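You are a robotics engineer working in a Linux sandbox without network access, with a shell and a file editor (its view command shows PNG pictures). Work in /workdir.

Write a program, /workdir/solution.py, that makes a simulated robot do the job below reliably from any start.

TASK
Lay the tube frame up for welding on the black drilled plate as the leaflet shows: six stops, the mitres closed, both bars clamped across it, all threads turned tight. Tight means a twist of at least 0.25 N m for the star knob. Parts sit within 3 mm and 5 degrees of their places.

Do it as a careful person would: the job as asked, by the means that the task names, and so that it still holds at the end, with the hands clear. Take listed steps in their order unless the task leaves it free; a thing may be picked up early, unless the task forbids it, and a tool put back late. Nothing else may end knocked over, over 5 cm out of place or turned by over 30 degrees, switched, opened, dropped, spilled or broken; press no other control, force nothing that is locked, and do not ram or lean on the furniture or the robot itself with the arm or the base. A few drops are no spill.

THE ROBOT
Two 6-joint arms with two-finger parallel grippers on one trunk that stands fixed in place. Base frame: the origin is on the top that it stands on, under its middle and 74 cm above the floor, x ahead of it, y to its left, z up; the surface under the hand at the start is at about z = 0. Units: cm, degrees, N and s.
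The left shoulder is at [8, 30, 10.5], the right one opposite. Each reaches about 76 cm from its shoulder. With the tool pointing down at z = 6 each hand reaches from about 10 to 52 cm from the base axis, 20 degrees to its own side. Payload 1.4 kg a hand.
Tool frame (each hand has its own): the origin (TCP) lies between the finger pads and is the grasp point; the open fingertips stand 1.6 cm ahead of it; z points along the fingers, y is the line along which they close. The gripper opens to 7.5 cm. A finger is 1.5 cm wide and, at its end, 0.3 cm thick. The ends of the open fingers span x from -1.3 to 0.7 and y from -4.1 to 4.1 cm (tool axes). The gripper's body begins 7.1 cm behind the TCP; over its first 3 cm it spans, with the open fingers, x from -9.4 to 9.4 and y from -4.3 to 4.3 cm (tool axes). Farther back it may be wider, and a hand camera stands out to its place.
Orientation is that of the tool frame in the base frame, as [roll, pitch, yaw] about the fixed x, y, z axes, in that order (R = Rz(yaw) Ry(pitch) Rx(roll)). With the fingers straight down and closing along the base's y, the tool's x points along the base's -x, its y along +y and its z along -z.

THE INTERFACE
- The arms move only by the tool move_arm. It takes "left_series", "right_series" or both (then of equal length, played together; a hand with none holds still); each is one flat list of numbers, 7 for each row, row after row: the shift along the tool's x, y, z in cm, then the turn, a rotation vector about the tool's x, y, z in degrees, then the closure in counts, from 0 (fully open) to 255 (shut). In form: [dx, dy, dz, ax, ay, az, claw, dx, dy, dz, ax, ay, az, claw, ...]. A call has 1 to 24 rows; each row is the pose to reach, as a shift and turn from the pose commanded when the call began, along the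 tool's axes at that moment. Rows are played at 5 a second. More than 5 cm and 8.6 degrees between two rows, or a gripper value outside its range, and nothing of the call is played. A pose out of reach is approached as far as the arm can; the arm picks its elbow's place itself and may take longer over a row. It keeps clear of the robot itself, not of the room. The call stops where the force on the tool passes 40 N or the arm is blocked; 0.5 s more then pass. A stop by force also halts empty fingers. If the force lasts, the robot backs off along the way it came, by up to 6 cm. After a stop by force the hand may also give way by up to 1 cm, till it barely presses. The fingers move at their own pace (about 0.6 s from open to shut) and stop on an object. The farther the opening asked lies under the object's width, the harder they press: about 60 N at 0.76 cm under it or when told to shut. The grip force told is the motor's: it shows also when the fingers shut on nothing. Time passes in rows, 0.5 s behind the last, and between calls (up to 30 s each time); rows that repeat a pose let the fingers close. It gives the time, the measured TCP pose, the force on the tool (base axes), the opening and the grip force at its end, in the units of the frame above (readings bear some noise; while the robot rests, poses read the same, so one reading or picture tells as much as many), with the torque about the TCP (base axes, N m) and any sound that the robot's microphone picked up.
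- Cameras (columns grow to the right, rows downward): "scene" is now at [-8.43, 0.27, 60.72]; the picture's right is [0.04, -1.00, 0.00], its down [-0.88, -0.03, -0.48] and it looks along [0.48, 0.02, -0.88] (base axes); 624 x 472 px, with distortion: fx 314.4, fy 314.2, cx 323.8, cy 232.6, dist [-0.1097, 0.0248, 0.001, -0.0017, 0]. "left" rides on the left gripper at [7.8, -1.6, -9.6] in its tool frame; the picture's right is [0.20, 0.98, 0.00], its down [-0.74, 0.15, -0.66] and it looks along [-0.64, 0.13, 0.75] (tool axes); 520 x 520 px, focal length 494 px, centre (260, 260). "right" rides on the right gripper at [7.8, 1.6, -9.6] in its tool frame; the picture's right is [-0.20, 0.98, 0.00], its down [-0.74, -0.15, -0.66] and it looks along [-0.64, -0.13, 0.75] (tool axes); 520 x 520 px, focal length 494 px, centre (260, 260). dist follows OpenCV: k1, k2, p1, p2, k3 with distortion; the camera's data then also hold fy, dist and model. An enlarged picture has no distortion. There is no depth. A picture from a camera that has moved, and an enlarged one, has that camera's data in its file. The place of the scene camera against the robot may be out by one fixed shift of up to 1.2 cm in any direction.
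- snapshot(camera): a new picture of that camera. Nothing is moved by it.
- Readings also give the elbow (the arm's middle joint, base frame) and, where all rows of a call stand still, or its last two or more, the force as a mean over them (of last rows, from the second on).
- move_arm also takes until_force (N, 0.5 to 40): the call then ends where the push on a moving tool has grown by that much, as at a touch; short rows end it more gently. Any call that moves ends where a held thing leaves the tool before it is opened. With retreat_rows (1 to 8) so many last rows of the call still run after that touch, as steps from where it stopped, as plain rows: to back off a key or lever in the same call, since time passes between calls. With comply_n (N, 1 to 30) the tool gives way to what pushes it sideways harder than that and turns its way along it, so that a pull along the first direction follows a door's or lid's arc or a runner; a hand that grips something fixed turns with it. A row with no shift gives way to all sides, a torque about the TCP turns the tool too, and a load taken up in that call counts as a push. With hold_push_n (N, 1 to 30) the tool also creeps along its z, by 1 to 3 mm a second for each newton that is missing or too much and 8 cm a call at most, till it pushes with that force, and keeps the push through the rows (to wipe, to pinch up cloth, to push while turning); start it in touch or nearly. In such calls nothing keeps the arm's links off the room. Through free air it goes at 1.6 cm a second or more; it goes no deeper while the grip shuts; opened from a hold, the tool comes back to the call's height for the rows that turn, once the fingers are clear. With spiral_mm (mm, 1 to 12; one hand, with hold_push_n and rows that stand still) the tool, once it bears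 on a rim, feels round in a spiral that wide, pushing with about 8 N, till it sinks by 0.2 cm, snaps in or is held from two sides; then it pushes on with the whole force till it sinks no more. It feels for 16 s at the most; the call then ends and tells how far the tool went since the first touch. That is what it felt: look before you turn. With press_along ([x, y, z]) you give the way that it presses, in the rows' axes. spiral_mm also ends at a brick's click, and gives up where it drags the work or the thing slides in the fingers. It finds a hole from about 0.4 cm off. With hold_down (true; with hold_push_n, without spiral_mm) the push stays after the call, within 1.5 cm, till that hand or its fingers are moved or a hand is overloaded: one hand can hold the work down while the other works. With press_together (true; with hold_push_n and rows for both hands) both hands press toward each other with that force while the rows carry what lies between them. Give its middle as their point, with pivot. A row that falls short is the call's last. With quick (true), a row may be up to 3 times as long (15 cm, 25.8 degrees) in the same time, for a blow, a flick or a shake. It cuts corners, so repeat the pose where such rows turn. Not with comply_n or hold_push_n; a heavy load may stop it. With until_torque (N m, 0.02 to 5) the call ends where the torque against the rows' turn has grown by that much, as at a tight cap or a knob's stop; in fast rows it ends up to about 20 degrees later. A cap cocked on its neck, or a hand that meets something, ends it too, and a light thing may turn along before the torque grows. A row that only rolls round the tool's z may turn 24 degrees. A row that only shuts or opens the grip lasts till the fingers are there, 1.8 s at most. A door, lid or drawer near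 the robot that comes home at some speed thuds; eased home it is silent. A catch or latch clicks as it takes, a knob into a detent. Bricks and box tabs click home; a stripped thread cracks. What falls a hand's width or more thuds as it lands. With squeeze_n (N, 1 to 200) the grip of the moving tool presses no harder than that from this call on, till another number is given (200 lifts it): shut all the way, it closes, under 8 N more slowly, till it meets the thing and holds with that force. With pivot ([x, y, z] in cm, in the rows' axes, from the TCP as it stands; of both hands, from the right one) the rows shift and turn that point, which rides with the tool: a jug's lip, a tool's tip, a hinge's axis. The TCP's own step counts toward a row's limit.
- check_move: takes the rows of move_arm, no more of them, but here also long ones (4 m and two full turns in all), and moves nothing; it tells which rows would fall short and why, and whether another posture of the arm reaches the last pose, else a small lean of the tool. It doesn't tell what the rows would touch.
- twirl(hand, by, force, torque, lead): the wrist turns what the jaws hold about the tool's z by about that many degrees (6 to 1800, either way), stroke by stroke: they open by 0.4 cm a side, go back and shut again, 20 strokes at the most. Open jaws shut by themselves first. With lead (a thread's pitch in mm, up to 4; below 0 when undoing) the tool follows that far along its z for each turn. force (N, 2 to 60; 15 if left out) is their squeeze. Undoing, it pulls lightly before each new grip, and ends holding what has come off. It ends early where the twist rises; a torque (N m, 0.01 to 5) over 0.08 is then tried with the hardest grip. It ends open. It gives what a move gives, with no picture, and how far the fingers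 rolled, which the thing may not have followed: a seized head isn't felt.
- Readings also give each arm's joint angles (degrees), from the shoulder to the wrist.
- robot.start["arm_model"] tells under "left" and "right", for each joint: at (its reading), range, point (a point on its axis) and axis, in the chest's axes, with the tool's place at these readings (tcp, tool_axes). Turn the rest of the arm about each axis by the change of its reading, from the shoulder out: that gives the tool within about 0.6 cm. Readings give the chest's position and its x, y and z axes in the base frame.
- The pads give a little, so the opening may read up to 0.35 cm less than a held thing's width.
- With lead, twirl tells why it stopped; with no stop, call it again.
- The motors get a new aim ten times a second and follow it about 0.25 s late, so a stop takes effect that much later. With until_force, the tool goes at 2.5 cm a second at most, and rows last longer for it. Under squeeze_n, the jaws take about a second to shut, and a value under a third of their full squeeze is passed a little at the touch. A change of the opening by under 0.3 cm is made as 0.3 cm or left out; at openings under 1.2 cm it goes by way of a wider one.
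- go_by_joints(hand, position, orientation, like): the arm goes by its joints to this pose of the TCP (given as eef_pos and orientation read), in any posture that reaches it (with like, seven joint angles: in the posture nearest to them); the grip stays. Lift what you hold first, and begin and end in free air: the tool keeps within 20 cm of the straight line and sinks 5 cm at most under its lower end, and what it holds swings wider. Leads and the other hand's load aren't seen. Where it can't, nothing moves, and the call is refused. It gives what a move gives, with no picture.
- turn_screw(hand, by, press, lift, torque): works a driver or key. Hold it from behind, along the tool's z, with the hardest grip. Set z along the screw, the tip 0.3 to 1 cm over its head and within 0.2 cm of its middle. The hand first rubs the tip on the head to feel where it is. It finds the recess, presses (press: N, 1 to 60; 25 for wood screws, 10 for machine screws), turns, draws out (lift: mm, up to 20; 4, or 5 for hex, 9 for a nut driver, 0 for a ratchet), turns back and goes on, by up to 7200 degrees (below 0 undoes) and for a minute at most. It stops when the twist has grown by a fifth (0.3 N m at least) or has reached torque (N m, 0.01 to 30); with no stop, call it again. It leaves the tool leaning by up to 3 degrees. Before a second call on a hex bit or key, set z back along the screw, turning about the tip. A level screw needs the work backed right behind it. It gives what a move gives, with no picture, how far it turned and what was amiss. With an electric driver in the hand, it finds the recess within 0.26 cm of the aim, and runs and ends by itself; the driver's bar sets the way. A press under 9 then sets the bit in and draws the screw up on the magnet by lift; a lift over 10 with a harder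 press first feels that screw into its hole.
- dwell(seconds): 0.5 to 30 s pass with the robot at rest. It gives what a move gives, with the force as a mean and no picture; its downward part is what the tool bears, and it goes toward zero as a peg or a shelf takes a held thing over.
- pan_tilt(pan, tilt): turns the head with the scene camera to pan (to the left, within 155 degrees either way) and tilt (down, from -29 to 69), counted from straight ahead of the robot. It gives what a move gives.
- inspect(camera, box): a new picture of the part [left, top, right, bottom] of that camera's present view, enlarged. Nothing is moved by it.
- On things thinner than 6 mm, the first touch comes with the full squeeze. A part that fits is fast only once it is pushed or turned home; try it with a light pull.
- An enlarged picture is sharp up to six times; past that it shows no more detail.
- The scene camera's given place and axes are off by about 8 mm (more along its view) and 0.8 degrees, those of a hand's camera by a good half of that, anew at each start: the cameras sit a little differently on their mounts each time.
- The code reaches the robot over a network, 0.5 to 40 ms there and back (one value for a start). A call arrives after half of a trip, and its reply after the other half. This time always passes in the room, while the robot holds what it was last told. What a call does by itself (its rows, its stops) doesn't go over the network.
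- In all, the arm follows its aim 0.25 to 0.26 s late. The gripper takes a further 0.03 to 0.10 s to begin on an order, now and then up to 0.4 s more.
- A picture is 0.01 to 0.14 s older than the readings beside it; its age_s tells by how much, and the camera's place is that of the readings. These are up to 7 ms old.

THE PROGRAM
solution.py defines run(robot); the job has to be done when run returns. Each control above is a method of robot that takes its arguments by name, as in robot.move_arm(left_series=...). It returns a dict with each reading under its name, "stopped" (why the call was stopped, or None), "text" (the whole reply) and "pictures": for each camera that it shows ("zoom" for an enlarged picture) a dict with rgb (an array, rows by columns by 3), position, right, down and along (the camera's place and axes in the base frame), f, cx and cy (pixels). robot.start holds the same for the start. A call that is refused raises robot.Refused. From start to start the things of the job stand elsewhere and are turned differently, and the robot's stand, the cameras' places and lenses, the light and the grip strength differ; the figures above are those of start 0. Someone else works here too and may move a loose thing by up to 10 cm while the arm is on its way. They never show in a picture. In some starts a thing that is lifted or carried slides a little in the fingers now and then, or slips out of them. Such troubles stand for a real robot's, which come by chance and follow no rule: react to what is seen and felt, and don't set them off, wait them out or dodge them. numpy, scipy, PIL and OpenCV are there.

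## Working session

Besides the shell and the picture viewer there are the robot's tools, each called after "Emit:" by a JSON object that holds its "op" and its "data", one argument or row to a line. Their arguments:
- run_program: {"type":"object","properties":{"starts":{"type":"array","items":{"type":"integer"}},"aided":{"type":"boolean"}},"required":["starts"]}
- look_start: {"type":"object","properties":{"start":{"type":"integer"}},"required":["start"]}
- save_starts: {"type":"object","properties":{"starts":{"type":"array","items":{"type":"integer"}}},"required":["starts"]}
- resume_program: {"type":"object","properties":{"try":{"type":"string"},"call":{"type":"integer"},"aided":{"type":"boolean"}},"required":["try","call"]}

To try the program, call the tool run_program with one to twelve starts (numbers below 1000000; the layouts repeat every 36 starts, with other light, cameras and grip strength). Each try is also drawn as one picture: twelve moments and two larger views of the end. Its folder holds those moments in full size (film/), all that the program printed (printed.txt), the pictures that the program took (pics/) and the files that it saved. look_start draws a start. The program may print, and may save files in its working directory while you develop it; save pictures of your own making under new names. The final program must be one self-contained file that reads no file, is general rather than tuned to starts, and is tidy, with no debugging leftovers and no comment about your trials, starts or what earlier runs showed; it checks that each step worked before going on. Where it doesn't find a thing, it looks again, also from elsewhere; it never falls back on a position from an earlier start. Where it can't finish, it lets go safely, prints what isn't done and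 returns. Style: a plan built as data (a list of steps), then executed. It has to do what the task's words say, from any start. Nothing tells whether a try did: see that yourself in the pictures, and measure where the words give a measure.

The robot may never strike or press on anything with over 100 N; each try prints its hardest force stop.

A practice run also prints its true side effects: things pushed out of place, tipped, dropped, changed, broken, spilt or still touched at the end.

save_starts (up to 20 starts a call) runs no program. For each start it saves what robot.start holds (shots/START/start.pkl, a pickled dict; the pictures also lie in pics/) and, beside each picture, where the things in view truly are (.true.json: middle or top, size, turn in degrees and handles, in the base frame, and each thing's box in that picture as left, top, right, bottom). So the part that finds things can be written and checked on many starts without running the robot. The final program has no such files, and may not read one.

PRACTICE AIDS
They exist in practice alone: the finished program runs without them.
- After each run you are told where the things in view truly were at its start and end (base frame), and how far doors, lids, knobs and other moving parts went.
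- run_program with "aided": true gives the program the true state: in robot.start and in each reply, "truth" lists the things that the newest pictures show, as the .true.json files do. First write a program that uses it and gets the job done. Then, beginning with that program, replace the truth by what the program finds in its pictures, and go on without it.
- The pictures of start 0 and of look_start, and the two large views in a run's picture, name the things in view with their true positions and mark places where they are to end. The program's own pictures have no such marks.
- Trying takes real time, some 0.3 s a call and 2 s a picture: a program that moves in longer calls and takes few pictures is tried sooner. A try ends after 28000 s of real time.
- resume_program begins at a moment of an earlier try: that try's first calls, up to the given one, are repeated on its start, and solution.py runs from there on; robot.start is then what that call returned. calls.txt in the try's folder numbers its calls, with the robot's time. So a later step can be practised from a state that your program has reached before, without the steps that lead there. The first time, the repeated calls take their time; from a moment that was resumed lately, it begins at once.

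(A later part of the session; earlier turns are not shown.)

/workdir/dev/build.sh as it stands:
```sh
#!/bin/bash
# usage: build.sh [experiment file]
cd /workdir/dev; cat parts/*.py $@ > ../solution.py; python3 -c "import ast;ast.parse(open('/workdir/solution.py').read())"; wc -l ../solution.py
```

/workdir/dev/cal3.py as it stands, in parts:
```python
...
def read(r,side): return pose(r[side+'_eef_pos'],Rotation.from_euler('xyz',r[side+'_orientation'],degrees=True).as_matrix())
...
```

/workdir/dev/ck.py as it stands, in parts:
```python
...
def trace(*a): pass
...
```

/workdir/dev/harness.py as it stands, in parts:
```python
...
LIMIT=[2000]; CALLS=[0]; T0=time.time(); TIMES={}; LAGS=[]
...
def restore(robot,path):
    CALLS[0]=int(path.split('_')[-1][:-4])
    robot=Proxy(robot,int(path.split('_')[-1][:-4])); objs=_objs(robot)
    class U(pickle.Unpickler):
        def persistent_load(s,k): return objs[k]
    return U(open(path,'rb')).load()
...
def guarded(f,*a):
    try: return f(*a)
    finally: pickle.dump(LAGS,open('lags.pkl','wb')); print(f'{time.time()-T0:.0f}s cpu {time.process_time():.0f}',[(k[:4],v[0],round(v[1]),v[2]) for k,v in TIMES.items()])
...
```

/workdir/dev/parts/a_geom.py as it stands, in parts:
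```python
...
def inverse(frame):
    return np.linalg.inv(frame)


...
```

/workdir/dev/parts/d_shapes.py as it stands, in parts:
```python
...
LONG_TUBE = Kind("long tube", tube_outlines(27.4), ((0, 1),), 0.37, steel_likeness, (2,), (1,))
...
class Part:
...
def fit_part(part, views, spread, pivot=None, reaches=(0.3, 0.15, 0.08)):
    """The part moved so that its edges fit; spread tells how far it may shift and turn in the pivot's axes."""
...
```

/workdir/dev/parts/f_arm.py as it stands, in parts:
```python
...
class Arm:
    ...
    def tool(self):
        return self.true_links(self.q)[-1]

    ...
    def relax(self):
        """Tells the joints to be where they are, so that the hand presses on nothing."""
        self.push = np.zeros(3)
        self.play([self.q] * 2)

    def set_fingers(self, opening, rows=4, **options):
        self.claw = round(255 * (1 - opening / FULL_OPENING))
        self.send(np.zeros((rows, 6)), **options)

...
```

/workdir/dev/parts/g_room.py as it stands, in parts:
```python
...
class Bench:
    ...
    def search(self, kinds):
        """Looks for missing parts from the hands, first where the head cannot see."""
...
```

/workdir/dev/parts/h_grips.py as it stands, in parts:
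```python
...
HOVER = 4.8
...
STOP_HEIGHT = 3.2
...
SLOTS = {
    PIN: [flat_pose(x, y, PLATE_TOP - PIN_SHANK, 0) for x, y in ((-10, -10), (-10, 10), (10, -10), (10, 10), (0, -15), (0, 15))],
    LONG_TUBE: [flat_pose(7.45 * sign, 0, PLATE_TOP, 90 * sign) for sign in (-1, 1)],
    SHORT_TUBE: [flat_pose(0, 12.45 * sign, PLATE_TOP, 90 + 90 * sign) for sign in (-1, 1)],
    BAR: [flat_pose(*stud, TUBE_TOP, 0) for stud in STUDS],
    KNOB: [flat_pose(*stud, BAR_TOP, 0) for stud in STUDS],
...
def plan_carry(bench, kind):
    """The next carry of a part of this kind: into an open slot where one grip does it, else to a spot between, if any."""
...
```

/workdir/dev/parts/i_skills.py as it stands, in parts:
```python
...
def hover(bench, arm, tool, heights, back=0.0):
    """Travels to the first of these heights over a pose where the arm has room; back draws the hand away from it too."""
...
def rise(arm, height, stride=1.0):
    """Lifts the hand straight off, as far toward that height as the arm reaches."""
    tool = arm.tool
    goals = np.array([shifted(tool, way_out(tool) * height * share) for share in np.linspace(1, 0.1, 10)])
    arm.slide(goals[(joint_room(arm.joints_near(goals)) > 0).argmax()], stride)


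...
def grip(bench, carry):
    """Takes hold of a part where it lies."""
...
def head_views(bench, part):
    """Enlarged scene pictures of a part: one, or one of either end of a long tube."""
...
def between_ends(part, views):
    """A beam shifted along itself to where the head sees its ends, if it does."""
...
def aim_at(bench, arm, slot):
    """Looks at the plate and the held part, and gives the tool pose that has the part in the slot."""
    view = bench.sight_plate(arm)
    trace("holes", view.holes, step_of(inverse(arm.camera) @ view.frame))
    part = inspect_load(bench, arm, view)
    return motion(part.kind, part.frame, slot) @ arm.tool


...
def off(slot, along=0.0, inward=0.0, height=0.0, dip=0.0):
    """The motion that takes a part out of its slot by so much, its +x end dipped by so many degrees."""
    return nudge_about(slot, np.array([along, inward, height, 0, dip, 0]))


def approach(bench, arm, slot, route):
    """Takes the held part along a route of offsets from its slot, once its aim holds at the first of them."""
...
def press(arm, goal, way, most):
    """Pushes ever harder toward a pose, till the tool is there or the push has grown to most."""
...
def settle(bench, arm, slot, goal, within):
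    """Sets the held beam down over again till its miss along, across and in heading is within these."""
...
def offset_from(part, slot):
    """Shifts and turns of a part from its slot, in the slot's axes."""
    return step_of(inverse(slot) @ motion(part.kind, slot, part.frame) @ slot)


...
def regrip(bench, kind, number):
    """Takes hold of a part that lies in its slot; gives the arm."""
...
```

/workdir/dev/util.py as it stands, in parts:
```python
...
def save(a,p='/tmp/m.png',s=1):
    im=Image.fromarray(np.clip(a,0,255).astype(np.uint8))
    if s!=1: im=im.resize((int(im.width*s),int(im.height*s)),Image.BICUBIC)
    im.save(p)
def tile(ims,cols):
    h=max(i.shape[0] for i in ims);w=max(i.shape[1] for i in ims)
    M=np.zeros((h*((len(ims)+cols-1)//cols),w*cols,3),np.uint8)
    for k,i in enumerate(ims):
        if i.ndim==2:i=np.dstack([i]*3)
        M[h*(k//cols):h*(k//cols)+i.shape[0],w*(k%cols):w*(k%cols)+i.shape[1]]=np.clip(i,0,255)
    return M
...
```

```bash
cd /workdir/runs/045_start133; python3 -c "
import sys;sys.path.insert(0,'/workdir/dev')
from util import *
ims=[np.array(Image.open(f'tr/{n:03d}.jpg')) for n in (36,37,38,41,42,43,44,45,46,47)]
f=sorted(glob.glob('tr/pano*.jpg'));print(f)
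p=np.array(Image.open(f[2]).resize((1500,1020)))[150:900]
save(np.vstack([p,tile(ims,5)]))"; grep -E "load|holes" trace.txt | sed -n '40,90p' | grep load | cut -c1-120; grep -n -E "SETBACK|carry|STEP|drag|search|truth" trace.txt | cut -c1-250 | tail -24 | head -13
```

```text
['tr/pano001.jpg', 'tr/pano022.jpg', 'tr/pano035.jpg', 'tr/pano081.jpg', 'tr/pano088.jpg', 'tr/pano096.jpg']
[321] load stop p m0.42 s0.43 c0.97 v0.90 #52 [ 0.02  0.02  0.07  0.91 19.92  0.1 ]
[326] load stop p m0.36 s0.37 c0.97 v0.88 #53 [ 0.05 -0.01 -0.1   0.61 20.16  0.11]
[330] load stop p m0.27 s0.41 c0.50 v0.77 #54 [-0.08  0.04  0.11  0.68  0.05  0.23]
[335] load stop p m0.39 s0.40 c0.97 v0.91 #55 [ 0.05 -0.1  -0.11 -0.64 30.07 -0.15]
[340] load stop p m0.33 s0.34 c0.97 v0.91 #56 [-0.13  0.03  0.32  0.19 30.22  0.01]
[344] load stop p m0.38 s0.40 c0.97 v0.86 #57 [-0.16 -0.02  0.43  0.33 29.82 -0.03]
[348] load stop p m0.30 s0.45 c0.50 v0.76 #58 [-0.12  0.04  0.21  0.86  0.01  0.29]
[353] load stop p m0.36 s0.37 c0.81 v0.87 #59 [-0.07  0.05 -0.23 -0.59 30.03  0.06]
[358] load stop p m0.54 s0.56 c0.97 v0.88 #60 [-0.07 -0.11  0.05 -1.24 30.6  -0.19]
[360] load stop p m0.91 s0.94 c0.98 v0.86 #61 [-0.39  0.05  0.88  0.41 10.9  -0.21]
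[362] load stop p m0.89 s0.93 c0.98 v0.79 #62 [-0.06  0.02  0.08  0.3   0.73 -0.14]
[364] load stop p m0.93 s0.96 c0.98 v0.86 #63 [ 0.02 -0.01 -0.05 -0.06 -0.45  0.07]
[387] load stop p m0.82 s0.89 c0.97 v0.67 #66 [ 0.    0.03 -0.03 -0.52 -0.38  0.01]
[389] load stop p m0.88 s0.95 c0.97 v0.69 #67 [-0.03 -0.    0.03 -0.    0.26 -0.  ]
[391] load stop p m0.87 s0.94 c0.97 v0.69 #68 [-0.   -0.   -0.01  0.11 -0.08 -0.01]
[558] load stop p m0.90 s0.94 c0.97 v0.79 #101 [ 0.03  0.02 -0.01  0.19 -0.09 -0.29]
[560] load stop p m0.92 s0.96 c0.96 v0.80 #102 [ 0.02 -0.   -0.03 -0.12 -0.53  0.16]
[562] load stop p m0.90 s0.95 c0.97 v0.80 #103 [-0.02 -0.01  0.02 -0.05 -0.02  0.06]
237:[403] search right [12.3   5.57  0.  ] [] {'stop pin': 1}
238:[405] search right [ -6.06 -14.12   0.  ] [('stop pin', [-20.3, -8.8, 1.2], 0.82)] {}
239:[405] carry stop pin right None 60.65 [-17.73  -9.76   1.19] [-26.51 -27.08   1.2 ] [-74. -14. 145.  59.   8. -35.] [-92.  11. 115.  52.  -1.   3.] 7.10
242:[410] carry stop pin right None 67.80 [-17.75  -9.63   1.25] [-26.51 -27.08   1.2 ] [-63. -29. 149.  58.  -1. -47.] [-92.  11. 115.  52.  -1.   3.] 7.10
245:[414] carry stop pin right None 79.86 [-17.76  -9.7    1.2 ] [-26.51 -27.08   1.2 ] [-74. -14. 145.  59.   8. -35.] [-92.  11. 115.  52.  -1.   3.] 7.10
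248:[418] carry stop pin right None 87.25 [-17.74  -9.64   1.21] [-26.51 -27.08   1.2 ] [-63. -29. 149.  58.  -1. -47.] [-92.  11. 115.  52.  -1.   3.] 7.10
251:[422] drag 23.95 right [-19.31  -9.39   1.91] [-25.49 -21.58   2.21] 5.40 [-51. -40. 153.  55.  17.  60.]
264:[453] truth [('stop p', 24.5, -39.0, 5.0, 22.0, 0), ('stop p', 7.8, -49.2, 1.2, 59.0, 90), ('stop p', 34.5, -44.0, 5.0, 80.0, 0), ('stop p', 34.5, -14.0, 5.0, -130.0, 0), ('stop p', 24.5, -19.0, 5.0, 40.0, 0), ('long m', 25.1, -8.0, 1.3, 18.0, 0)
265:[453] drag 23.47 right [-20.25  -9.31   1.95] [-26.1  -20.91   2.25] 6.60 [-67.  -3. 139.  61.   7. -21.]
267:[457] SETBACK a stop pin is not where it was
275:[480] truth [('stop p', 24.5, -39.0, 5.0, 22.0, 0), ('stop p', 7.8, -49.2, 1.2, 59.0, 90), ('stop p', 34.5, -44.0, 5.0, 80.0, 0), ('stop p', 34.5, -14.0, 5.0, -130.0, 0), ('stop p', 24.5, -19.0, 5.0, 40.0, 0), ('long m', 25.1, -8.0, 1.3, 18.0, 0)
276:[480] STEP 4 set the six stops 935.20 941.90
277:[485] search left [ 4.59 11.2   0.  ] [] {'stop pin': 1}
```

View /tmp/m.png

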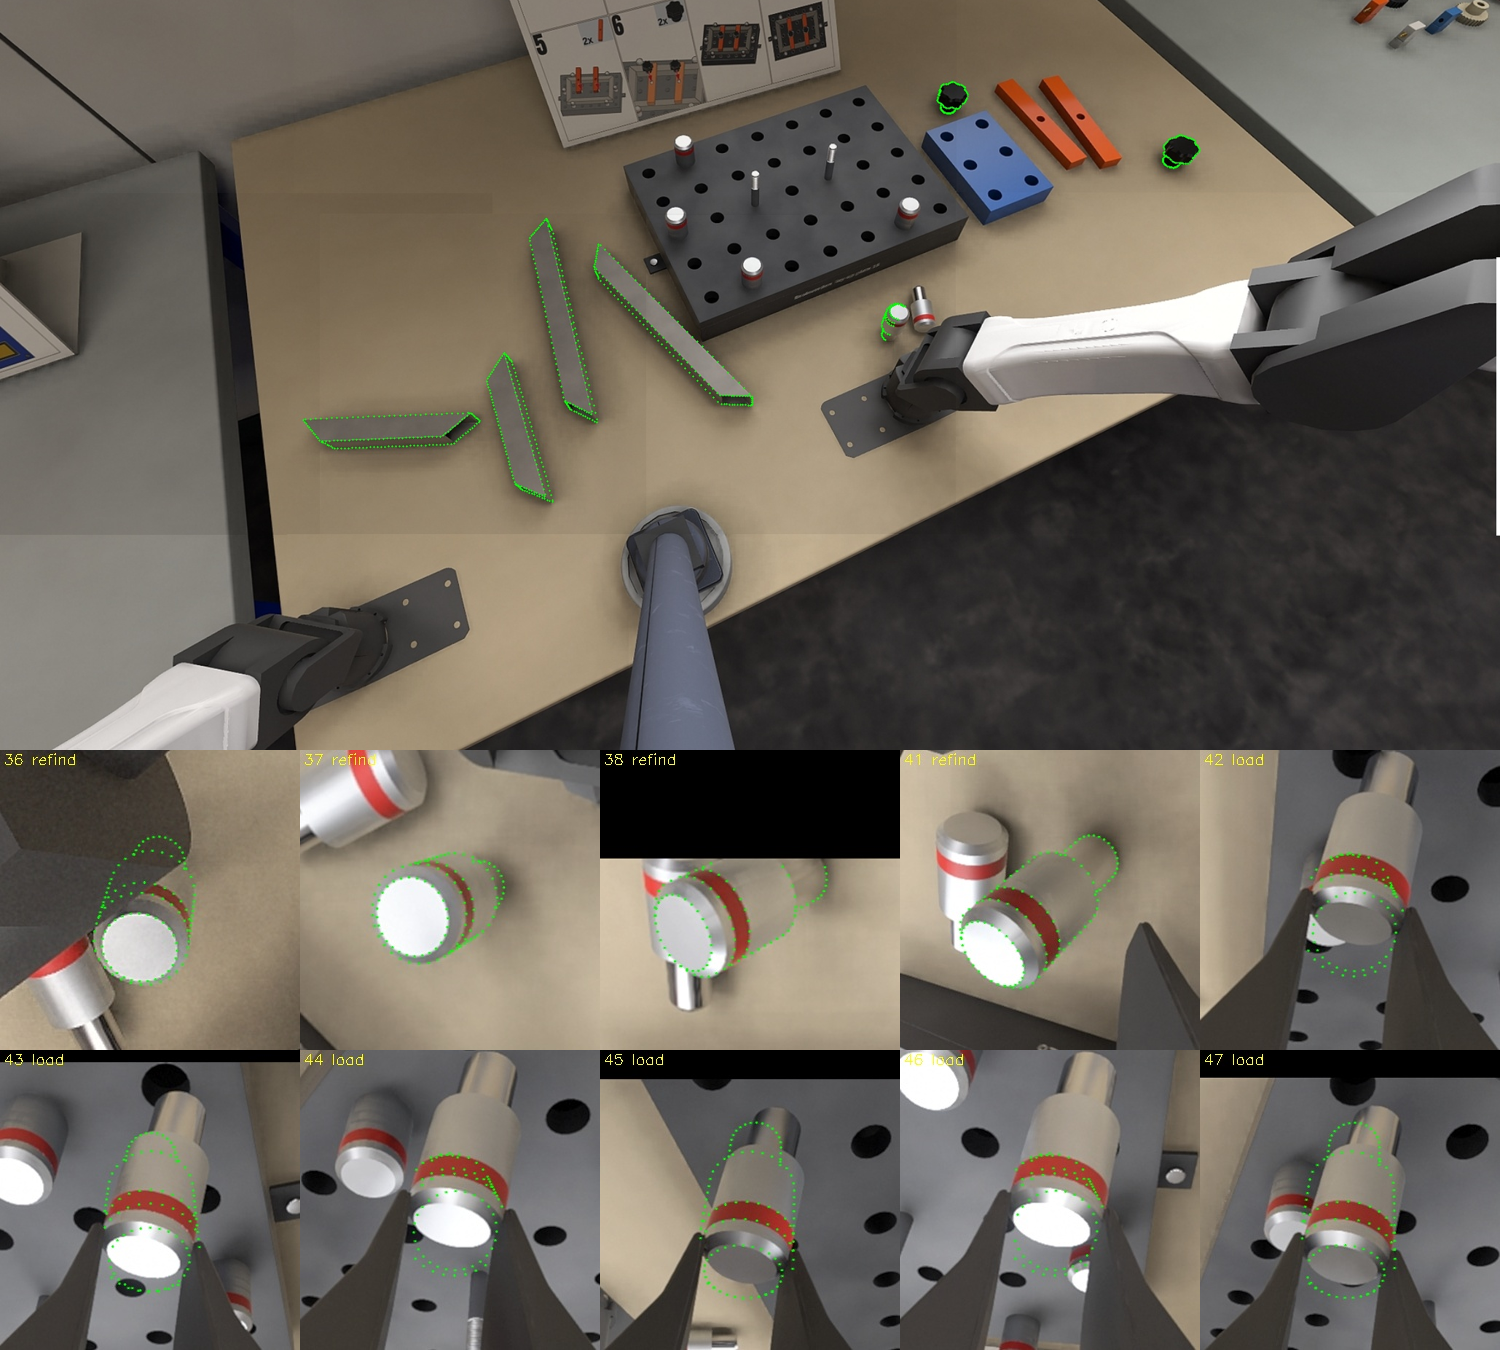

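```bash
cd /workdir/runs/045_start126; awk '/STEP 5/,/STEP 7/' trace.txt | grep -v -E "push|holes|TEXT" | cut -c1-170 | head -70; cat printed.txt | head -5; grep truth trace.txt | tail -1 | cut -c1-600
```

```text
[301] STEP 5 lay the long tubes 670.60 542.20
[301] carry long tube left 0 10.32 [ 1.48 30.47 -0.01] [-7.45  0.    4.5 ] [  3.  10. 115.  45.  -1.  -4.] [-55.  19.  92.  60.  -8. -36.] 4.20
[304] refind long t m0.79 s0.98 c0.89 v0.64 #42 [ 0.18  0.02 -0.04]
[308] refind long t m0.16 s0.38 c0.45 v0.64 #43 [ 0.89  0.97 -0.14]
[308] SETBACK a long tube is not where it was
[326] head stop p m0.87 s0.93 c0.98 v0.72 #44 [-0.01  0.04  0.04 -0.22 -0.55  0.  ]
[327] head stop p m0.89 s0.92 c0.97 v0.84 #45 [-0.05 -0.    0.2  -0.08 -0.59  0.  ]
[328] head stop p m0.88 s0.92 c0.97 v0.79 #46 [-0.04  0.    0.16 -0.64 -0.42  0.  ]
[329] head stop p m0.82 s0.88 c0.98 v0.71 #47 [-0.01  0.02  0.06 -0.27 -0.62  0.  ]
[330] head stop p m0.87 s0.93 c0.98 v0.72 #48 [-0.03 -0.02  0.1   0.01 -0.48  0.  ]
[331] head stop p m0.81 s0.87 c0.98 v0.71 #49 [-0.   -0.03  0.02 -0.09 -0.34  0.  ]
[331] stock [('clamp ', 25.1, -37.2, 0.7, 0, 0.84), ('clamp ', 44.7, -26.6, 0.7, 0, 0.77), ('blue b', 30.0, -25.2, 1.4, 0, 0.76), ('long t', 34.7, 26.5, 1.2, 0, 0.98), ('
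[331] pano 50
[331] truth [('stop p', 24.5, 11.0, 5.0, -62.0, 0), ('stop p', 24.5, -9.0, 5.0, 149.0, 0), ('stop p', 44.5, -9.0, 5.0, 136.0, 0), ('stop p', 44.5, 11.0, 5.0, -10.0, 0), (
[331] STEP 5 lay the long tubes 692.80 684.20
[331] carry long tube left 1 10.26 [-0.03 25.28 -0.03] [ 7.45 -0.    4.5 ] [ -7.  -1. 128.  33.  -0.   2.] [-37.  38.  65.  64. -18. -53.] 5.30
[335] refind long t m0.78 s0.99 c0.97 v0.59 #51 [ 0.17  0.03 -0.06]
[339] refind long t m0.70 s0.95 c0.99 v0.64 #52 [ 0.52 -0.04 -0.04]
[339] miss [-0.69 -0.04 -0.11]
[342] refind long t m0.75 s0.97 c0.98 v0.70 #53 [-0.1  -0.01  0.02]
[342] miss [ 0.49  0.07 -0.13]
[343] grip 2.48 52.80
[349] ends long t m0.00 s0.91 c0.00 v0.00 #54 #55 0.96
[349] load long t m0.00 s0.88 c0.00 v0.00 #56 [ 0.47  0.01 -0.32 -0.32  0.15  0.33]
[353] ends long t m0.00 s0.89 c0.00 v0.00 #57 #58 0.79
[353] load long t m0.00 s0.90 c0.00 v0.00 #59 [ 0.05 -0.    0.    0.07 -0.02 -0.  ]
[353] aim [-0.2  -0.04 -0.31] [ 0.08  0.41 -0.8   0.8   0.08 -0.15]
[357] ends long t m0.00 s0.92 c0.00 v0.00 #60 #61 0.79
[357] load long t m0.00 s0.90 c0.00 v0.00 #62 [ 0.01 -0.    0.02 -0.06  0.01  0.01]
[357] aim [-0.04 -0.04 -0.27] [ 0.13  0.23 -0.81  0.82  0.04 -0.16]
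[358] enter [0.1  0.05 0.08] [4.5, -2.9, -2.4]
[362] ends long t m0.00 s0.96 c0.00 v0.00 #63 #64 1.00
[362] load long t m0.00 s1.00 c0.00 v0.00 #65 [-0.04  0.01  0.03  0.04 -0.09 -0.02]
[362] settle [-0.1  -0.05  0.03  0.2  -0.11  0.02]
[366] ends long t m0.00 s0.95 c0.00 v0.00 #66 #67 1.00
[366] load long t m0.00 s1.00 c0.00 v0.00 #68 [ 0.03  0.    0.    0.06 -0.06 -0.01]
[366] settle [ 0.03  0.02 -0.01  0.08  0.2  -0.06]
[377] measure long t m0.86 s0.98 c0.96 v0.51 #69 #70 #71 [ 0.09 -0.15 -0.03 -0.06  0.07 -0.15]
[377] carry long tube left 0 11.27 [-7.19 31.33 -0.01] [-7.45  0.    4.5 ] [  5.   6. 122.  52.  -1.  -6.] [-59.  31.  76.  72.  -2. -33.] 5.30
[380] refind long t m0.70 s0.91 c0.87 v0.54 #72 [ 0.21  0.05 -0.06]
[384] refind long t m0.79 s1.00 c0.88 v0.60 #73 [ 0.21  0.06 -0.08]
[384] miss [-0.29 -0.11  0.01]
[385] grip 2.48 53.30
[391] ends long t m0.00 s1.00 c0.00 v0.00 #74 #75 1.00
[391] load long t m0.00 s1.00 c0.00 v0.00 #76 [ 0.33  0.07 -0.03 -0.68 -1.01  0.33]
[395] ends long t m0.00 s1.00 c0.00 v0.00 #77 #78 0.75
[395] load long t m0.00 s1.00 c0.00 v0.00 #79 [ 0.07 -0.01 -0.03 -0.04 -0.24  0.09]
[395] aim [ 0.12 -0.02 -0.27] [-0.09 -0.44  0.23  0.05  0.13 -0.15]
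[399] ends long t m0.00 s1.00 c0.00 v0.00 #80 #81 0.75
[399] load long t m0.00 s1.00 c0.00 v0.00 #82 [-0.01 -0.   -0.   -0.03 -0.01 -0.01]
[399] aim [-0.04 -0.    0.1 ] [-0.08 -0.28  0.14  0.07  0.18  0.04]
[400] enter [-0.06 -0.07  0.08] [1.1, -2.5, -3.2]
[404] ends long t m0.00 s1.00 c0.00 v0.00 #83 #84 0.75
[404] load long t m0.00 s1.00 c0.00 v0.00 #85 [ 0.02 -0.01 -0.01 -0.02 -0.07 -0.01]
[404] settle [ 0.04 -0.02  0.01  0.47 -0.11 -0.02]
[412] measure long t m0.34 s0.72 c0.97 v0.42 #86 #87 #88 [ 0.06  0.02 -0.04  0.05  0.09  0.17]
[412] STEP 6 true up the long tubes 795.60 684.20
stage 7
While trying to set the six stops: the right arm was stopped: stopped in row 4 (right hand): the held thing left the tool; the commanded pose is now the measured one
While trying to lay the long tubes: a long tube is not where it was
1247s cpu 152 [('insp', 76, 100, 0), ('go_b', 4, 12, 0), ('move', 254, 705, 2552), ('snap', 83, 116, 0), ('chec', 12, 2, 36)]
Traceback (most recent call last):
[331] truth [('stop p', 24.5, 11.0, 5.0, -62.0, 0), ('stop p', 24.5, -9.0, 5.0, 149.0, 0), ('stop p', 44.5, -9.0, 5.0, 136.0, 0), ('stop p', 44.5, 11.0, 5.0, -10.0, 0), ('stop p', 34.5, 16.0, 5.0, -29.0, 0), ('long m', 34.5, 26.3, 1.3, 176.0, 0), ('long m', 27.3, 32.3, 1.3, 1.0, 0), ('short ', 27.6, 37.8, 1.3, -172.0, 0), ('orange', 25.2, -37.4, 0.7, -80.0, 0), ('orange', 44.7, -26.8, 0.7, 174.0, 0), ('star k', 55.6, -37.1, 1.5, -4.0, 0)]
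```

```bash
cd /workdir/runs/045_start126; python3 -c "
import sys;sys.path.insert(0,'/workdir/dev')
from util import *
ims=[cv2.resize(np.array(Image.open(f'tr/{n:03d}.jpg')),(400,400)) for n in (42,43,74,75,83,84,85,86,87,88)]
f=sorted(glob.glob('tr/pano*.jpg'));print(f)
save(tile(ims,4))"; ls pics | tail -32 | grep png | tr '\n' ' '
```

```text
['tr/pano001.jpg', 'tr/pano004.jpg', 'tr/pano050.jpg']
454_left.png 455_zoom.png 456_zoom.png 461_zoom.png 462_zoom.png 463_zoom.png 464_zoom.png 465_zoom.png 466_zoom.png 467_zoom.png 468_zoom.png 469_zoom.png 470_zoom.png 471_zoom.png 472_zoom.png 473_scene.png 
```

View /tmp/m.png

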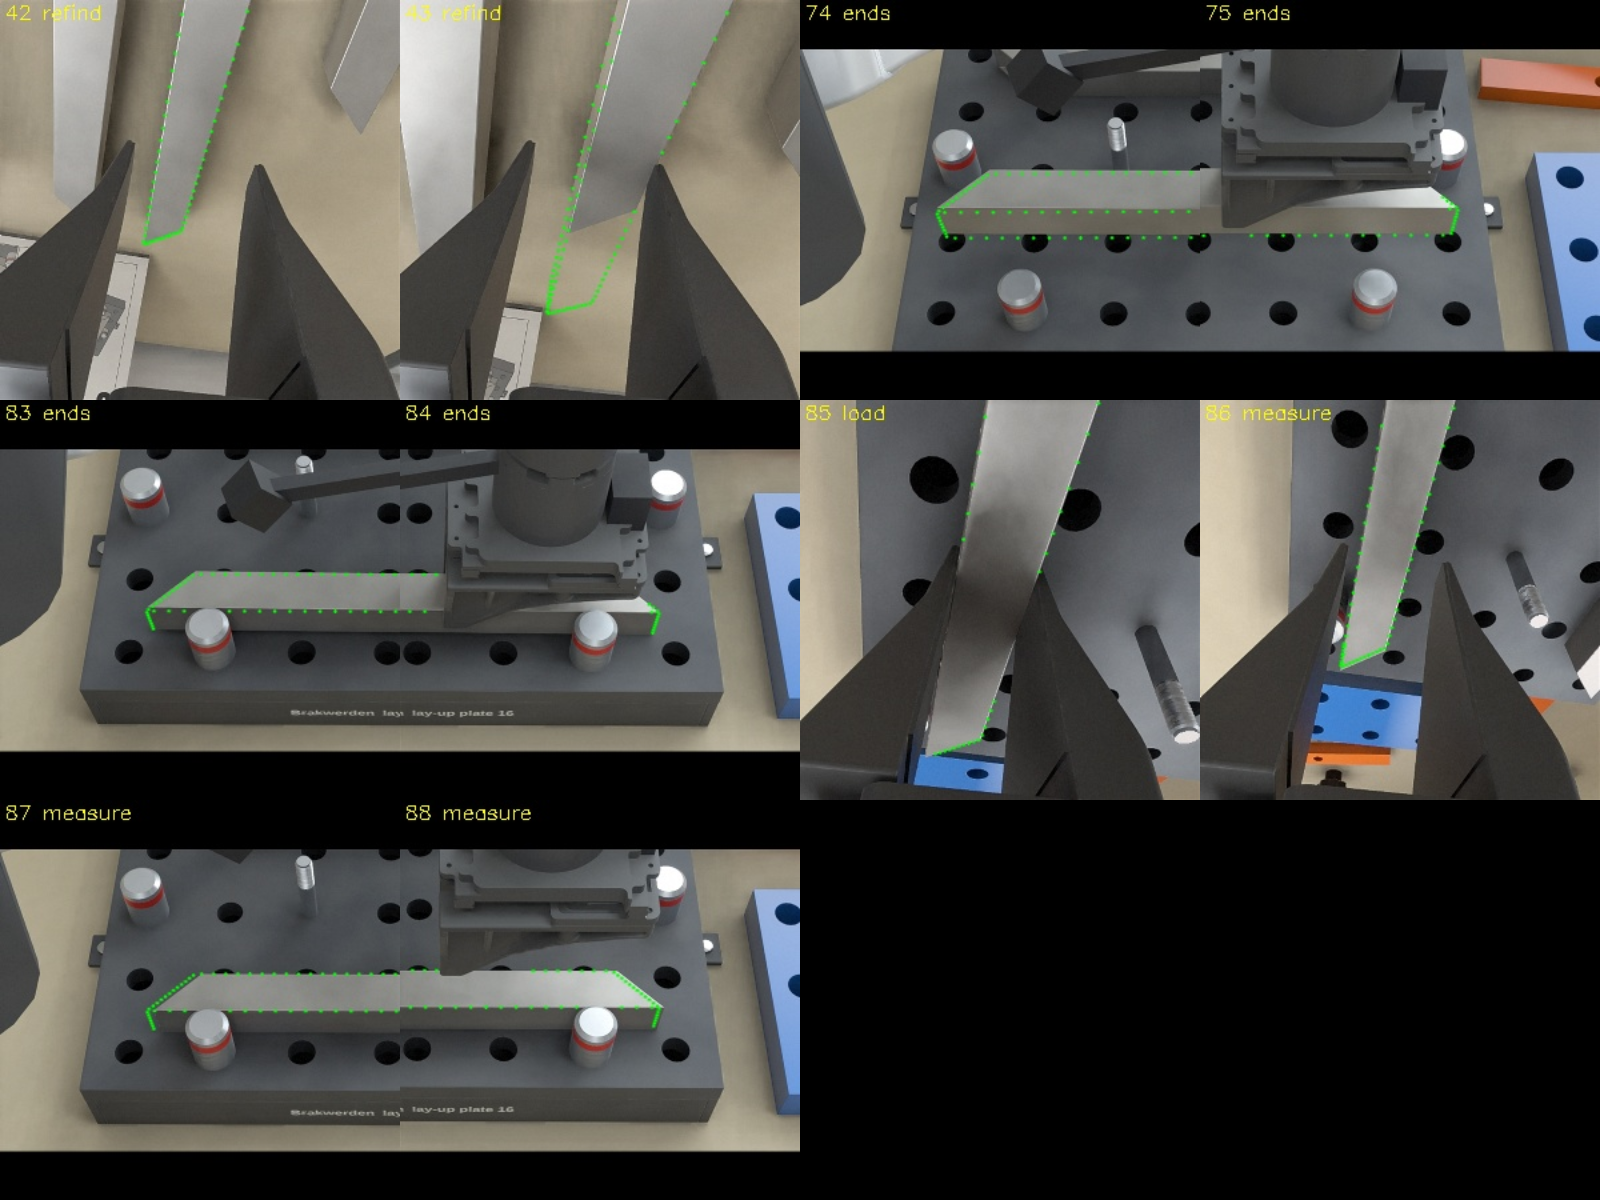

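```bash
cd /workdir/runs/045_start126; grep -E "^\[(40[4-9]|41[0-2])\]" trace.txt | cut -c1-150; cd ../045_start134; awk '/STEP 5/,/STEP 9/' trace.txt | grep -E "STEP|carry|settle|measure|mitres|head|SETB|push" | cut -c1-150 | head -60
```

```text
[404] ends long t m0.00 s1.00 c0.00 v0.00 #83 #84 0.75
[404] load long t m0.00 s1.00 c0.00 v0.00 #85 [ 0.02 -0.01 -0.01 -0.02 -0.07 -0.01]
[404] settle [ 0.04 -0.02  0.01  0.47 -0.11 -0.02]
[405] push 0.00 [ 0.1  -0.03  0.1 ] [-0.38 -0.28  0.02]
[406] push 0.30 [ 0.03 -0.05  0.12] [-0.44 -0.21  0.08]
[412] measure long t m0.34 s0.72 c0.97 v0.42 #86 #87 #88 [ 0.06  0.02 -0.04  0.05  0.09  0.17]
[412] STEP 6 true up the long tubes 795.60 684.20
[268] STEP 5 lay the long tubes 661.50 615.60
[268] carry long tube left 0 9.76 [ 4.97 17.62  4.5 ] [-7.45  0.    4.5 ] [-2. 18. 95. 61. -2. -4.] [-42.   6. 109.  62.  -9. -48.] 5.30
[271] SETBACK a long tube is not where it was
[288] head stop p m0.87 s0.90 c0.97 v0.85 #36 [-0.07 -0.01  0.25 -0.1  -0.59  0.  ]
[289] head stop p m0.89 s0.94 c0.97 v0.73 #37 [-0.06 -0.01  0.14  0.17 -0.48  0.  ]
[290] head stop p m0.87 s0.93 c0.98 v0.71 #38 [-0.04 -0.01  0.07  0.3  -0.44  0.  ]
[291] head stop p m0.84 s0.90 c0.98 v0.72 #39 [-0.02  0.01  0.09 -0.3  -0.53  0.  ]
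[292] head stop p m0.83 s0.89 c0.98 v0.71 #40 [-0.03 -0.02  0.1   0.01 -0.71  0.  ]
[293] head stop p m0.90 s0.97 c0.98 v0.71 #41 [-0.04  0.03  0.07  0.13 -0.47  0.  ]
[293] STEP 5 lay the long tubes 680.60 671.10
[293] carry long tube left 0 10.28 [-3.02 22.62 -0.03] [-7.45  0.    4.5 ] [  8.   1. 126.  47.  -2.  -8.] [-39.   4. 112.  62.  -9. -51.] 5.30
[317] settle [-0.01  0.12 -0.06  0.26 -0.37  0.29]
[318] push 0.00 [ 0.12 -0.06  0.09] [-0.21 -0.24 -0.09]
[319] push 0.30 [ 0.12 -0.07  0.07] [-0.14 -0.24 -0.11]
[320] push 0.60 [ 0.1  -0.05  0.08] [-0.1  -0.2  -0.11]
[321] push 0.90 [ 0.07 -0.05  0.09] [-0.04 -0.17 -0.09]
[322] push 1.20 [ 0.08 -0.05  0.08] [-0.07 -0.16 -0.1 ]
[323] push 1.50 [ 0.05 -0.02  0.09] [ 0.04 -0.11 -0.01]
[329] measure long t m0.76 s0.92 c0.96 v0.38 #54 #55 #56 [ 0.16 -0.13 -0.05  0.05 -0.16 -0.12]
[329] carry long tube left 1 10.70 [ 7.26 31.18 -0.03] [7.45 0.   4.5 ] [ 16.  39.  75.  70.  -1. -20.] [-21.  30.  79.  75.  -1. 111.] 5.30
[357] settle [-0.01 -0.06 -0.14  0.09 -0.05  0.19]
[358] push 0.00 [-0.1  -0.02  0.04] [-0.23 -0.03 -0.2 ]
[359] push 0.30 [-0.04 -0.01  0.05] [-0.32 -0.14 -0.21]
[360] push 0.60 [-0.04  0.01  0.01] [-0.26  0.01 -0.16]
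[361] push 0.90 [-0.04  0.03 -0.  ] [-0.01  0.01 -0.15]
[362] push 1.20 [-0.01  0.01  0.03] [-0.03  0.02 -0.25]
[368] measure long t m0.77 s0.91 c0.96 v0.42 #71 #72 #73 [-0.02 -0.14 -0.03 -0.08 -0.   -0.09]
[368] STEP 6 true up the long tubes 782.70 671.10
[368] STEP 7 lay the short tubes 782.70 671.10
[368] carry short tube left 0 11.91 [-5.96 38.69 -0.01] [  0.   -12.45   4.5 ] [ 38.  11. 116.  39.  -8. -22.] [-45.  36.  69.  64.  13.  43.] 5.30
[386] push 0.00 [ 0.32  0.16 -0.11] [-0.21 -0.27 -0.15]
[387] push 0.30 [ 0.3   0.17 -0.1 ] [-0.19 -0.3  -0.22]
[388] push 0.60 [0.26 0.13 0.09] [-0.21 -0.31 -0.31]
[404] measure short  m0.56 s1.00 c0.98 v0.24 #82 #83 [ 0.09  0.01 -0.02 -0.01  0.01  0.08]
[404] carry short tube left None 20.91 [ 1.92 51.25 -0.04] [-10.66  44.39   0.  ] [ 44.  44.  65.  68.  -8. -47.] [ 50.  14. 111.  59. -11. -90.] 5.30
[420] carry short tube left 1 11.88 [-10.66  44.39   0.  ] [ 0.   12.45  4.5 ] [ 55.  14. 111.  57.  20.  85.] [-11.   7. 109.  48.   3.  11.] 5.30
[442] push 0.00 [ 0.1  -0.14  0.25] [ 0.38 -0.75 -0.06]
[443] push 0.30 [ 0.1  -0.12  0.13] [ 0.22 -0.44  0.  ]
[444] push 0.60 [ 0.07 -0.09 -0.02] [ 0.08 -0.13  0.16]
[460] measure short  m0.76 s0.99 c0.95 v0.52 #97 #98 [ 0.29 -0.   -0.02 -0.03 -0.06  0.33]
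[460] STEP 8 close the mitres 911.00 671.10
[465] head short  m0.63 s1.00 c0.98 v0.42 #99 [ 0.09  0.02 -0.01  0.01 -0.    0.13]
[465] mitres 0 0.03 0.17 [-0.06  0.02] [0.03 0.18]
[484] measure short  m0.59 s1.00 c0.98 v0.30 #104 #105 [-0.07  0.05 -0.02  0.01  0.02  0.18]
[491] head short  m0.77 s0.98 c0.97 v0.59 #106 [ 0.32  0.01 -0.   -0.03 -0.06  0.31]
[491] mitres 1 0.41 0.00 [0.29 0.01] [0.   0.24]
[512] measure short  m0.74 s0.97 c0.95 v0.48 #111 #112 [ 0.25  0.17 -0.02 -0.01 -0.05  0.08]
[517] head short  m0.64 s1.00 c0.98 v0.47 #113 [-0.07  0.05 -0.01  0.01 -0.    0.17]
[517] mitres 0 0.03 0.07 [0.   0.05] [0.03 0.15]
[521] head short  m0.76 s0.97 c0.96 v0.60 #114 [ 0.26  0.18 -0.   -0.02 -0.06  0.12]
[521] mitres 1 0.25 0.00 [0.2  0.18] [0.02 0.24]
[542] measure short  m0.63 s0.97 c0.96 v0.47 #119 #120 [ 0.11  0.27 -0.03 -0.01 -0.05  0.29]
```

```bash
cd /workdir/runs; python3 - <<'E'
import glob,re
import numpy as np
for d in sorted(glob.glob('04[45]_*')+glob.glob('03[89]_*')+glob.glob('04[0-3]_*')):
    try: L=open(d+'/trace.txt').read().split('\n')
    except: continue
    car=st=None;push=None;out=[]
    for l in L:
        if ' carry long' in l: car=l.split()[4:6]; push=None
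        if ' settle ' in l: st=np.array(l.split('[')[2].strip(']').split(),float)
        if ' push ' in l: push=l.split(' push ')[1].split(']')[0]
        if ' measure long' in l and car:
            m=np.array(l.split('[')[2].strip(']').split(),float); s=re.search(r' s([\d.]+)',l)[1]
            out.append(f'{car[0][0]}{car[1]} st {st[0]:5.2f} m {m[0]:5.2f},{m[1]:5.2f} s{s} p{push[:4]}')
    t=[l for l in L if ' TRUE ' in l]
    if out: print(d[:3],d[9:],' | '.join(out), t[-1].split('|')[0][-24:-9]+t[-1].split('|')[1][:15] if t else '')
E
```

```text
041 16 l0 st -0.04 m -0.09,-0.08 s0.95 p0.00 | r1 st  0.01 m  0.13,-0.13 s0.95 p1.50 o -0.10,-0.15 z lo 0.10,-0.15 
041 17 r0 st -0.02 m -0.13,-0.12 s0.97 p1.20 | r1 st  0.06 m  0.09,-0.13 s0.92 p1.50 o -0.10,-0.15 z lo 0.10,-0.15 
041 28 l0 st -0.06 m -0.00,-0.08 s0.95 p0.00 | l1 st  0.23 m  0.01,-0.09 s0.96 p0.60 o -0.00,-0.15 z lo 0.00,-0.15 
041 3 l0 st -0.05 m  0.28, 0.03 s0.96 p1.50 | r1 st  0.06 m  0.09,-0.14 s0.99 p1.50 | r1 st -0.04 m -0.10,-0.12 s0.92 p1.20 o -0.10,-0.15 z lo 0.10,-0.15 
041 31 l0 st -0.04 m -0.03,-0.11 s0.96 p1.50 | l1 st  0.00 m -0.07,-0.15 s0.94 p1.50 o -0.00,-0.15 z lo 0.00,-0.15 
043 11 r1 st  0.05 m  0.05,-0.13 s0.97 p0.30 | r0 st -0.03 m -0.17,-0.08 s0.99 p1.20 | r0 st -0.04 m -0.16,-0.12 s0.98 p0.60 o -0.10,-0.15 z lo 0.10,-0.15 
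043 12 r1 st -0.01 m  0.02,-0.17 s0.99 p1.50 | r0 st  0.03 m  0.02,-0.08 s0.99 p0.60 lo 0.10,-0.15 z lo 0.10,-0.15 
043 13 r0 st  0.07 m  0.13,-0.04 s0.97 p1.20 | r1 st  0.03 m  0.01, 0.05 s0.40 p1.50 | r1 st  0.01 m  0.17,-0.16 s0.99 p1.50 | r1 st -0.06 m  0.10,-0.15 s0.99 p1.50 o -0.00,-0.15 z lo 0.20,-0.15 
043 17 r0 st -0.03 m -0.08,-0.10 s0.95 p0.60 | r1 st  0.01 m  0.03,-0.11 s0.98 p1.50 o -0.00,-0.15 z lo 0.10,-0.15 
043 19 l0 st  0.02 m  0.33,-0.10 s0.95 p1.50 | l1 st -0.04 m  0.03,-0.14 s0.96 p1.50 | l1 st  0.01 m -0.15,-0.12 s0.96 p0.90 
043 20 l0 st  0.01 m  0.06,-0.14 s0.96 p1.20 | l1 st -0.02 m  0.01,-0.09 s0.90 p0.30 o -0.00,-0.15 z lo 0.20,-0.15 
043 22 r0 st  0.05 m -0.01,-0.11 s0.99 p0.90 | r1 st  0.06 m  0.07,-0.14 s0.99 p1.50 lo 0.10,-0.15 z lo 0.10,-0.15 
043 23 l1 st -0.05 m -0.03,-0.13 s0.99 p1.50 | l0 st -0.06 m -0.04,-0.01 s0.99 p1.50 lo 0.10,-0.15 z lo -0.10,-0.15
043 24 l0 st  0.02 m  0.23,-0.13 s0.96 p1.20 | l1 st -0.00 m  0.06,-0.12 s0.92 p1.50 | l1 st  0.07 m -0.01,-0.11 s0.98 p1.20 o -0.00,-0.15 z lo 0.10,-0.15 
044 108 l0 st -0.02 m  0.19,-0.14 s0.98 p1.50 | l1 st  0.07 m -0.20,-0.10 s0.95 p1.50 | l1 st  0.03 m -0.09,-0.07 s0.97 p1.50 | l1 st -0.08 m -0.02,-0.13 s0.98 p1.50 o -0.00,-0.15 z lo 0.00,-0.15 
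044 109 l0 st -0.07 m  0.08,-0.11 s0.96 p0.60 | l1 st -0.06 m -0.13,-0.14 s0.98 p1.50 | l1 st  0.02 m -0.27,-0.01 s1.00 p1.50 | l1 st -0.03 m -0.10,-0.13 s0.98 p1.20 o -0.00,-0.15 z lo -0.10,-0.15
044 112 l0 st -0.02 m  0.22,-0.10 s0.96 p1.20 | l1 st  0.02 m -0.02,-0.11 s0.99 p1.50 | l1 st -0.07 m -0.06,-0.15 s0.98 p1.50 o -0.10,-0.15 z lo 0.00,-0.15 
044 113 l0 st -0.05 m  0.01,-0.07 s0.95 p0.30 | l1 st -0.05 m  0.13,-0.05 s0.32 p1.50 | l1 st  0.01 m  0.05,-0.14 s0.97 p1.50 o -0.00,-0.15 z lo 0.10,-0.15 
044 114 l0 st -0.06 m  0.05,-0.05 s0.98 p0.00 | l1 st -0.03 m  0.01,-0.13 s0.95 p0.90 o -0.00,-0.15 z lo 0.00,-0.15 
044 115 l0 st -0.03 m -0.01,-0.10 s0.94 p1.50 | l1 st  0.06 m  0.05,-0.13 s0.96 p1.50 
044 116 l0 st -0.08 m -0.08,-0.08 s0.94 p0.60 | l1 st  0.02 m  0.01,-0.11 s0.95 p1.50 o -0.10,-0.15 z lo 0.00,-0.15 
044 117 l0 st -0.00 m -0.02,-0.08 s0.96 p0.90 | l1 st  0.06 m  0.19,-0.10 s0.97 p0.90 | l1 st -0.06 m -0.05,-0.17 s0.95 p0.30 o -0.00,-0.15 z lo 0.00,-0.15 
044 118 l0 st  0.07 m  0.20,-0.14 s0.96 p0.90 | l1 st -0.03 m  0.03,-0.11 s0.97 p1.50 | l1 st -0.06 m -0.04, 0.11 s0.99 p1.50 o -0.00,-0.15 z lo 0.00,-0.15 
044 14 l1 st  0.01 m -0.03,-0.12 s0.99 p0.60 | r0 st -0.06 m -0.08,-0.06 s0.97 p1.50 o -0.10,-0.15 z lo -0.10,-0.15
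044 23 l1 st  0.03 m -0.02,-0.13 s0.96 p1.50 | l0 st  0.03 m -0.16,-0.09 s0.95 p1.50 o -0.10,-0.15 z lo -0.10,-0.15
045 123 l1 st -0.04 m  0.13,-0.09 s0.97 p1.50 | l0 st -0.01 m -0.06, 0.11 s0.75 p1.50 
045 126 l1 st  0.03 m  0.09,-0.15 s0.98 p1.20 | l0 st  0.04 m  0.06, 0.02 s0.72 p0.30 
045 129 r0 st -0.00 m -0.09,-0.07 s0.96 p1.50 | r1 st  0.12 m  0.07,-0.15 s0.99 p1.50 
045 134 l0 st -0.01 m  0.16,-0.13 s0.92 p1.50 | l1 st -0.01 m -0.02,-0.14 s0.91 p1.20 
045 135 r0 st  0.05 m  0.16,-0.12 s0.98 p0.30 | r1 st  0.06 m  0.15,-0.15 s0.97 p1.50 
045 137 l0 st  0.07 m  0.28, 0.07 s0.94 p0.90 | r1 st -0.02 m  0.08,-0.13 s0.97 p1.50 | r1 st -0.03 m -0.09,-0.14 s0.97 p0.90 
045 138 l0 st  0.02 m  0.07,-0.08 s1.00 p1.50 | l1 st -0.06 m -0.11,-0.13 s0.94 p1.20 
045 140 l0 st  0.02 m -0.16,-0.09 s0.94 p1.50 | l1 st  0.05 m -0.03,-0.12 s0.93 p1.50 
045 142 r1 st  0.07 m  0.24,-0.12 s0.99 p0.60 | r0 st  0.04 m  0.10,-0.11 s0.99 p0.30 | r0 st -0.05 m  0.03,-0.17 s0.99 p1.50 
```

```bash
cd /workdir/dev; cat > expE.py <<'E'

LIMIT[0]=900
def _m(b,arm,slot,tag):
    part=Part(LONG_TUBE,slot); views=head_views(b,part); f=between_ends(part,views); f=fit_part(f,views,(0.3,0.3,0.02,0.1,0.1,2))
    d=offset_from(f,slot); t=(inverse(slot)@arm.tool)[:3,3]
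    print(f'  {tag:7s} along {d[0]:5.2f} across {d[1]:5.2f} s{f.support:.2f} tool',t,'q',arm.q,'F',arm.reply[arm.side+'_force'])
    return f
def main(robot):
    b=restore(robot,'/workdir/runs/045_start126/ck_377.pkl')
    b.arms['left'].other,b.arms['right'].other=b.arms['right'],b.arms['left']
    def rest(arm,slot,goal,number):
        goal=settle(b,arm,slot,goal,(0.08,0.3,1.5)); _m(b,arm,slot,'settle')
        press(arm, off(slot, inward=-0.2, height=-0.15) @ goal, -slot[:3, 1], 1.5); _m(b,arm,slot,'press')
        part=Part(arm.held.kind,arm.tool@arm.held.frame); arm.held=b.carry=None
        arm.relax(); _m(b,arm,slot,'relax')
        arm.set_fingers(3.3); _m(b,arm,slot,'open')
        rise(arm,6.0,0.7); b.placed[LONG_TUBE,number]=_m(b,arm,slot,'rise')
    carry=plan_carry(b,LONG_TUBE); grip(b,carry); arm=carry.arm; rise(arm,6.0); hover(b,arm,carry.release,(6,HOVER)); slot=carry.slot
    goal=approach(b,arm,slot,[off(slot,inward=0.35,height=STOP_HEIGHT+0.4),off(slot,inward=0.2,height=STOP_HEIGHT-1.2)])
    print('lay',carry.number); rest(arm,slot,goal,carry.number)
    for n in (0,1,0,1,0):
        slot=SLOTS[LONG_TUBE][n]; arm=regrip(b,LONG_TUBE,n); print('regrip',n,arm.side); _m(b,arm,slot,'grip'); rest(arm,slot,aim_at(b,arm,slot),n)
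def run(robot): guarded(main,robot)
E
./build.sh harness.py expE.py
```

```text
2728 ../solution.py
```

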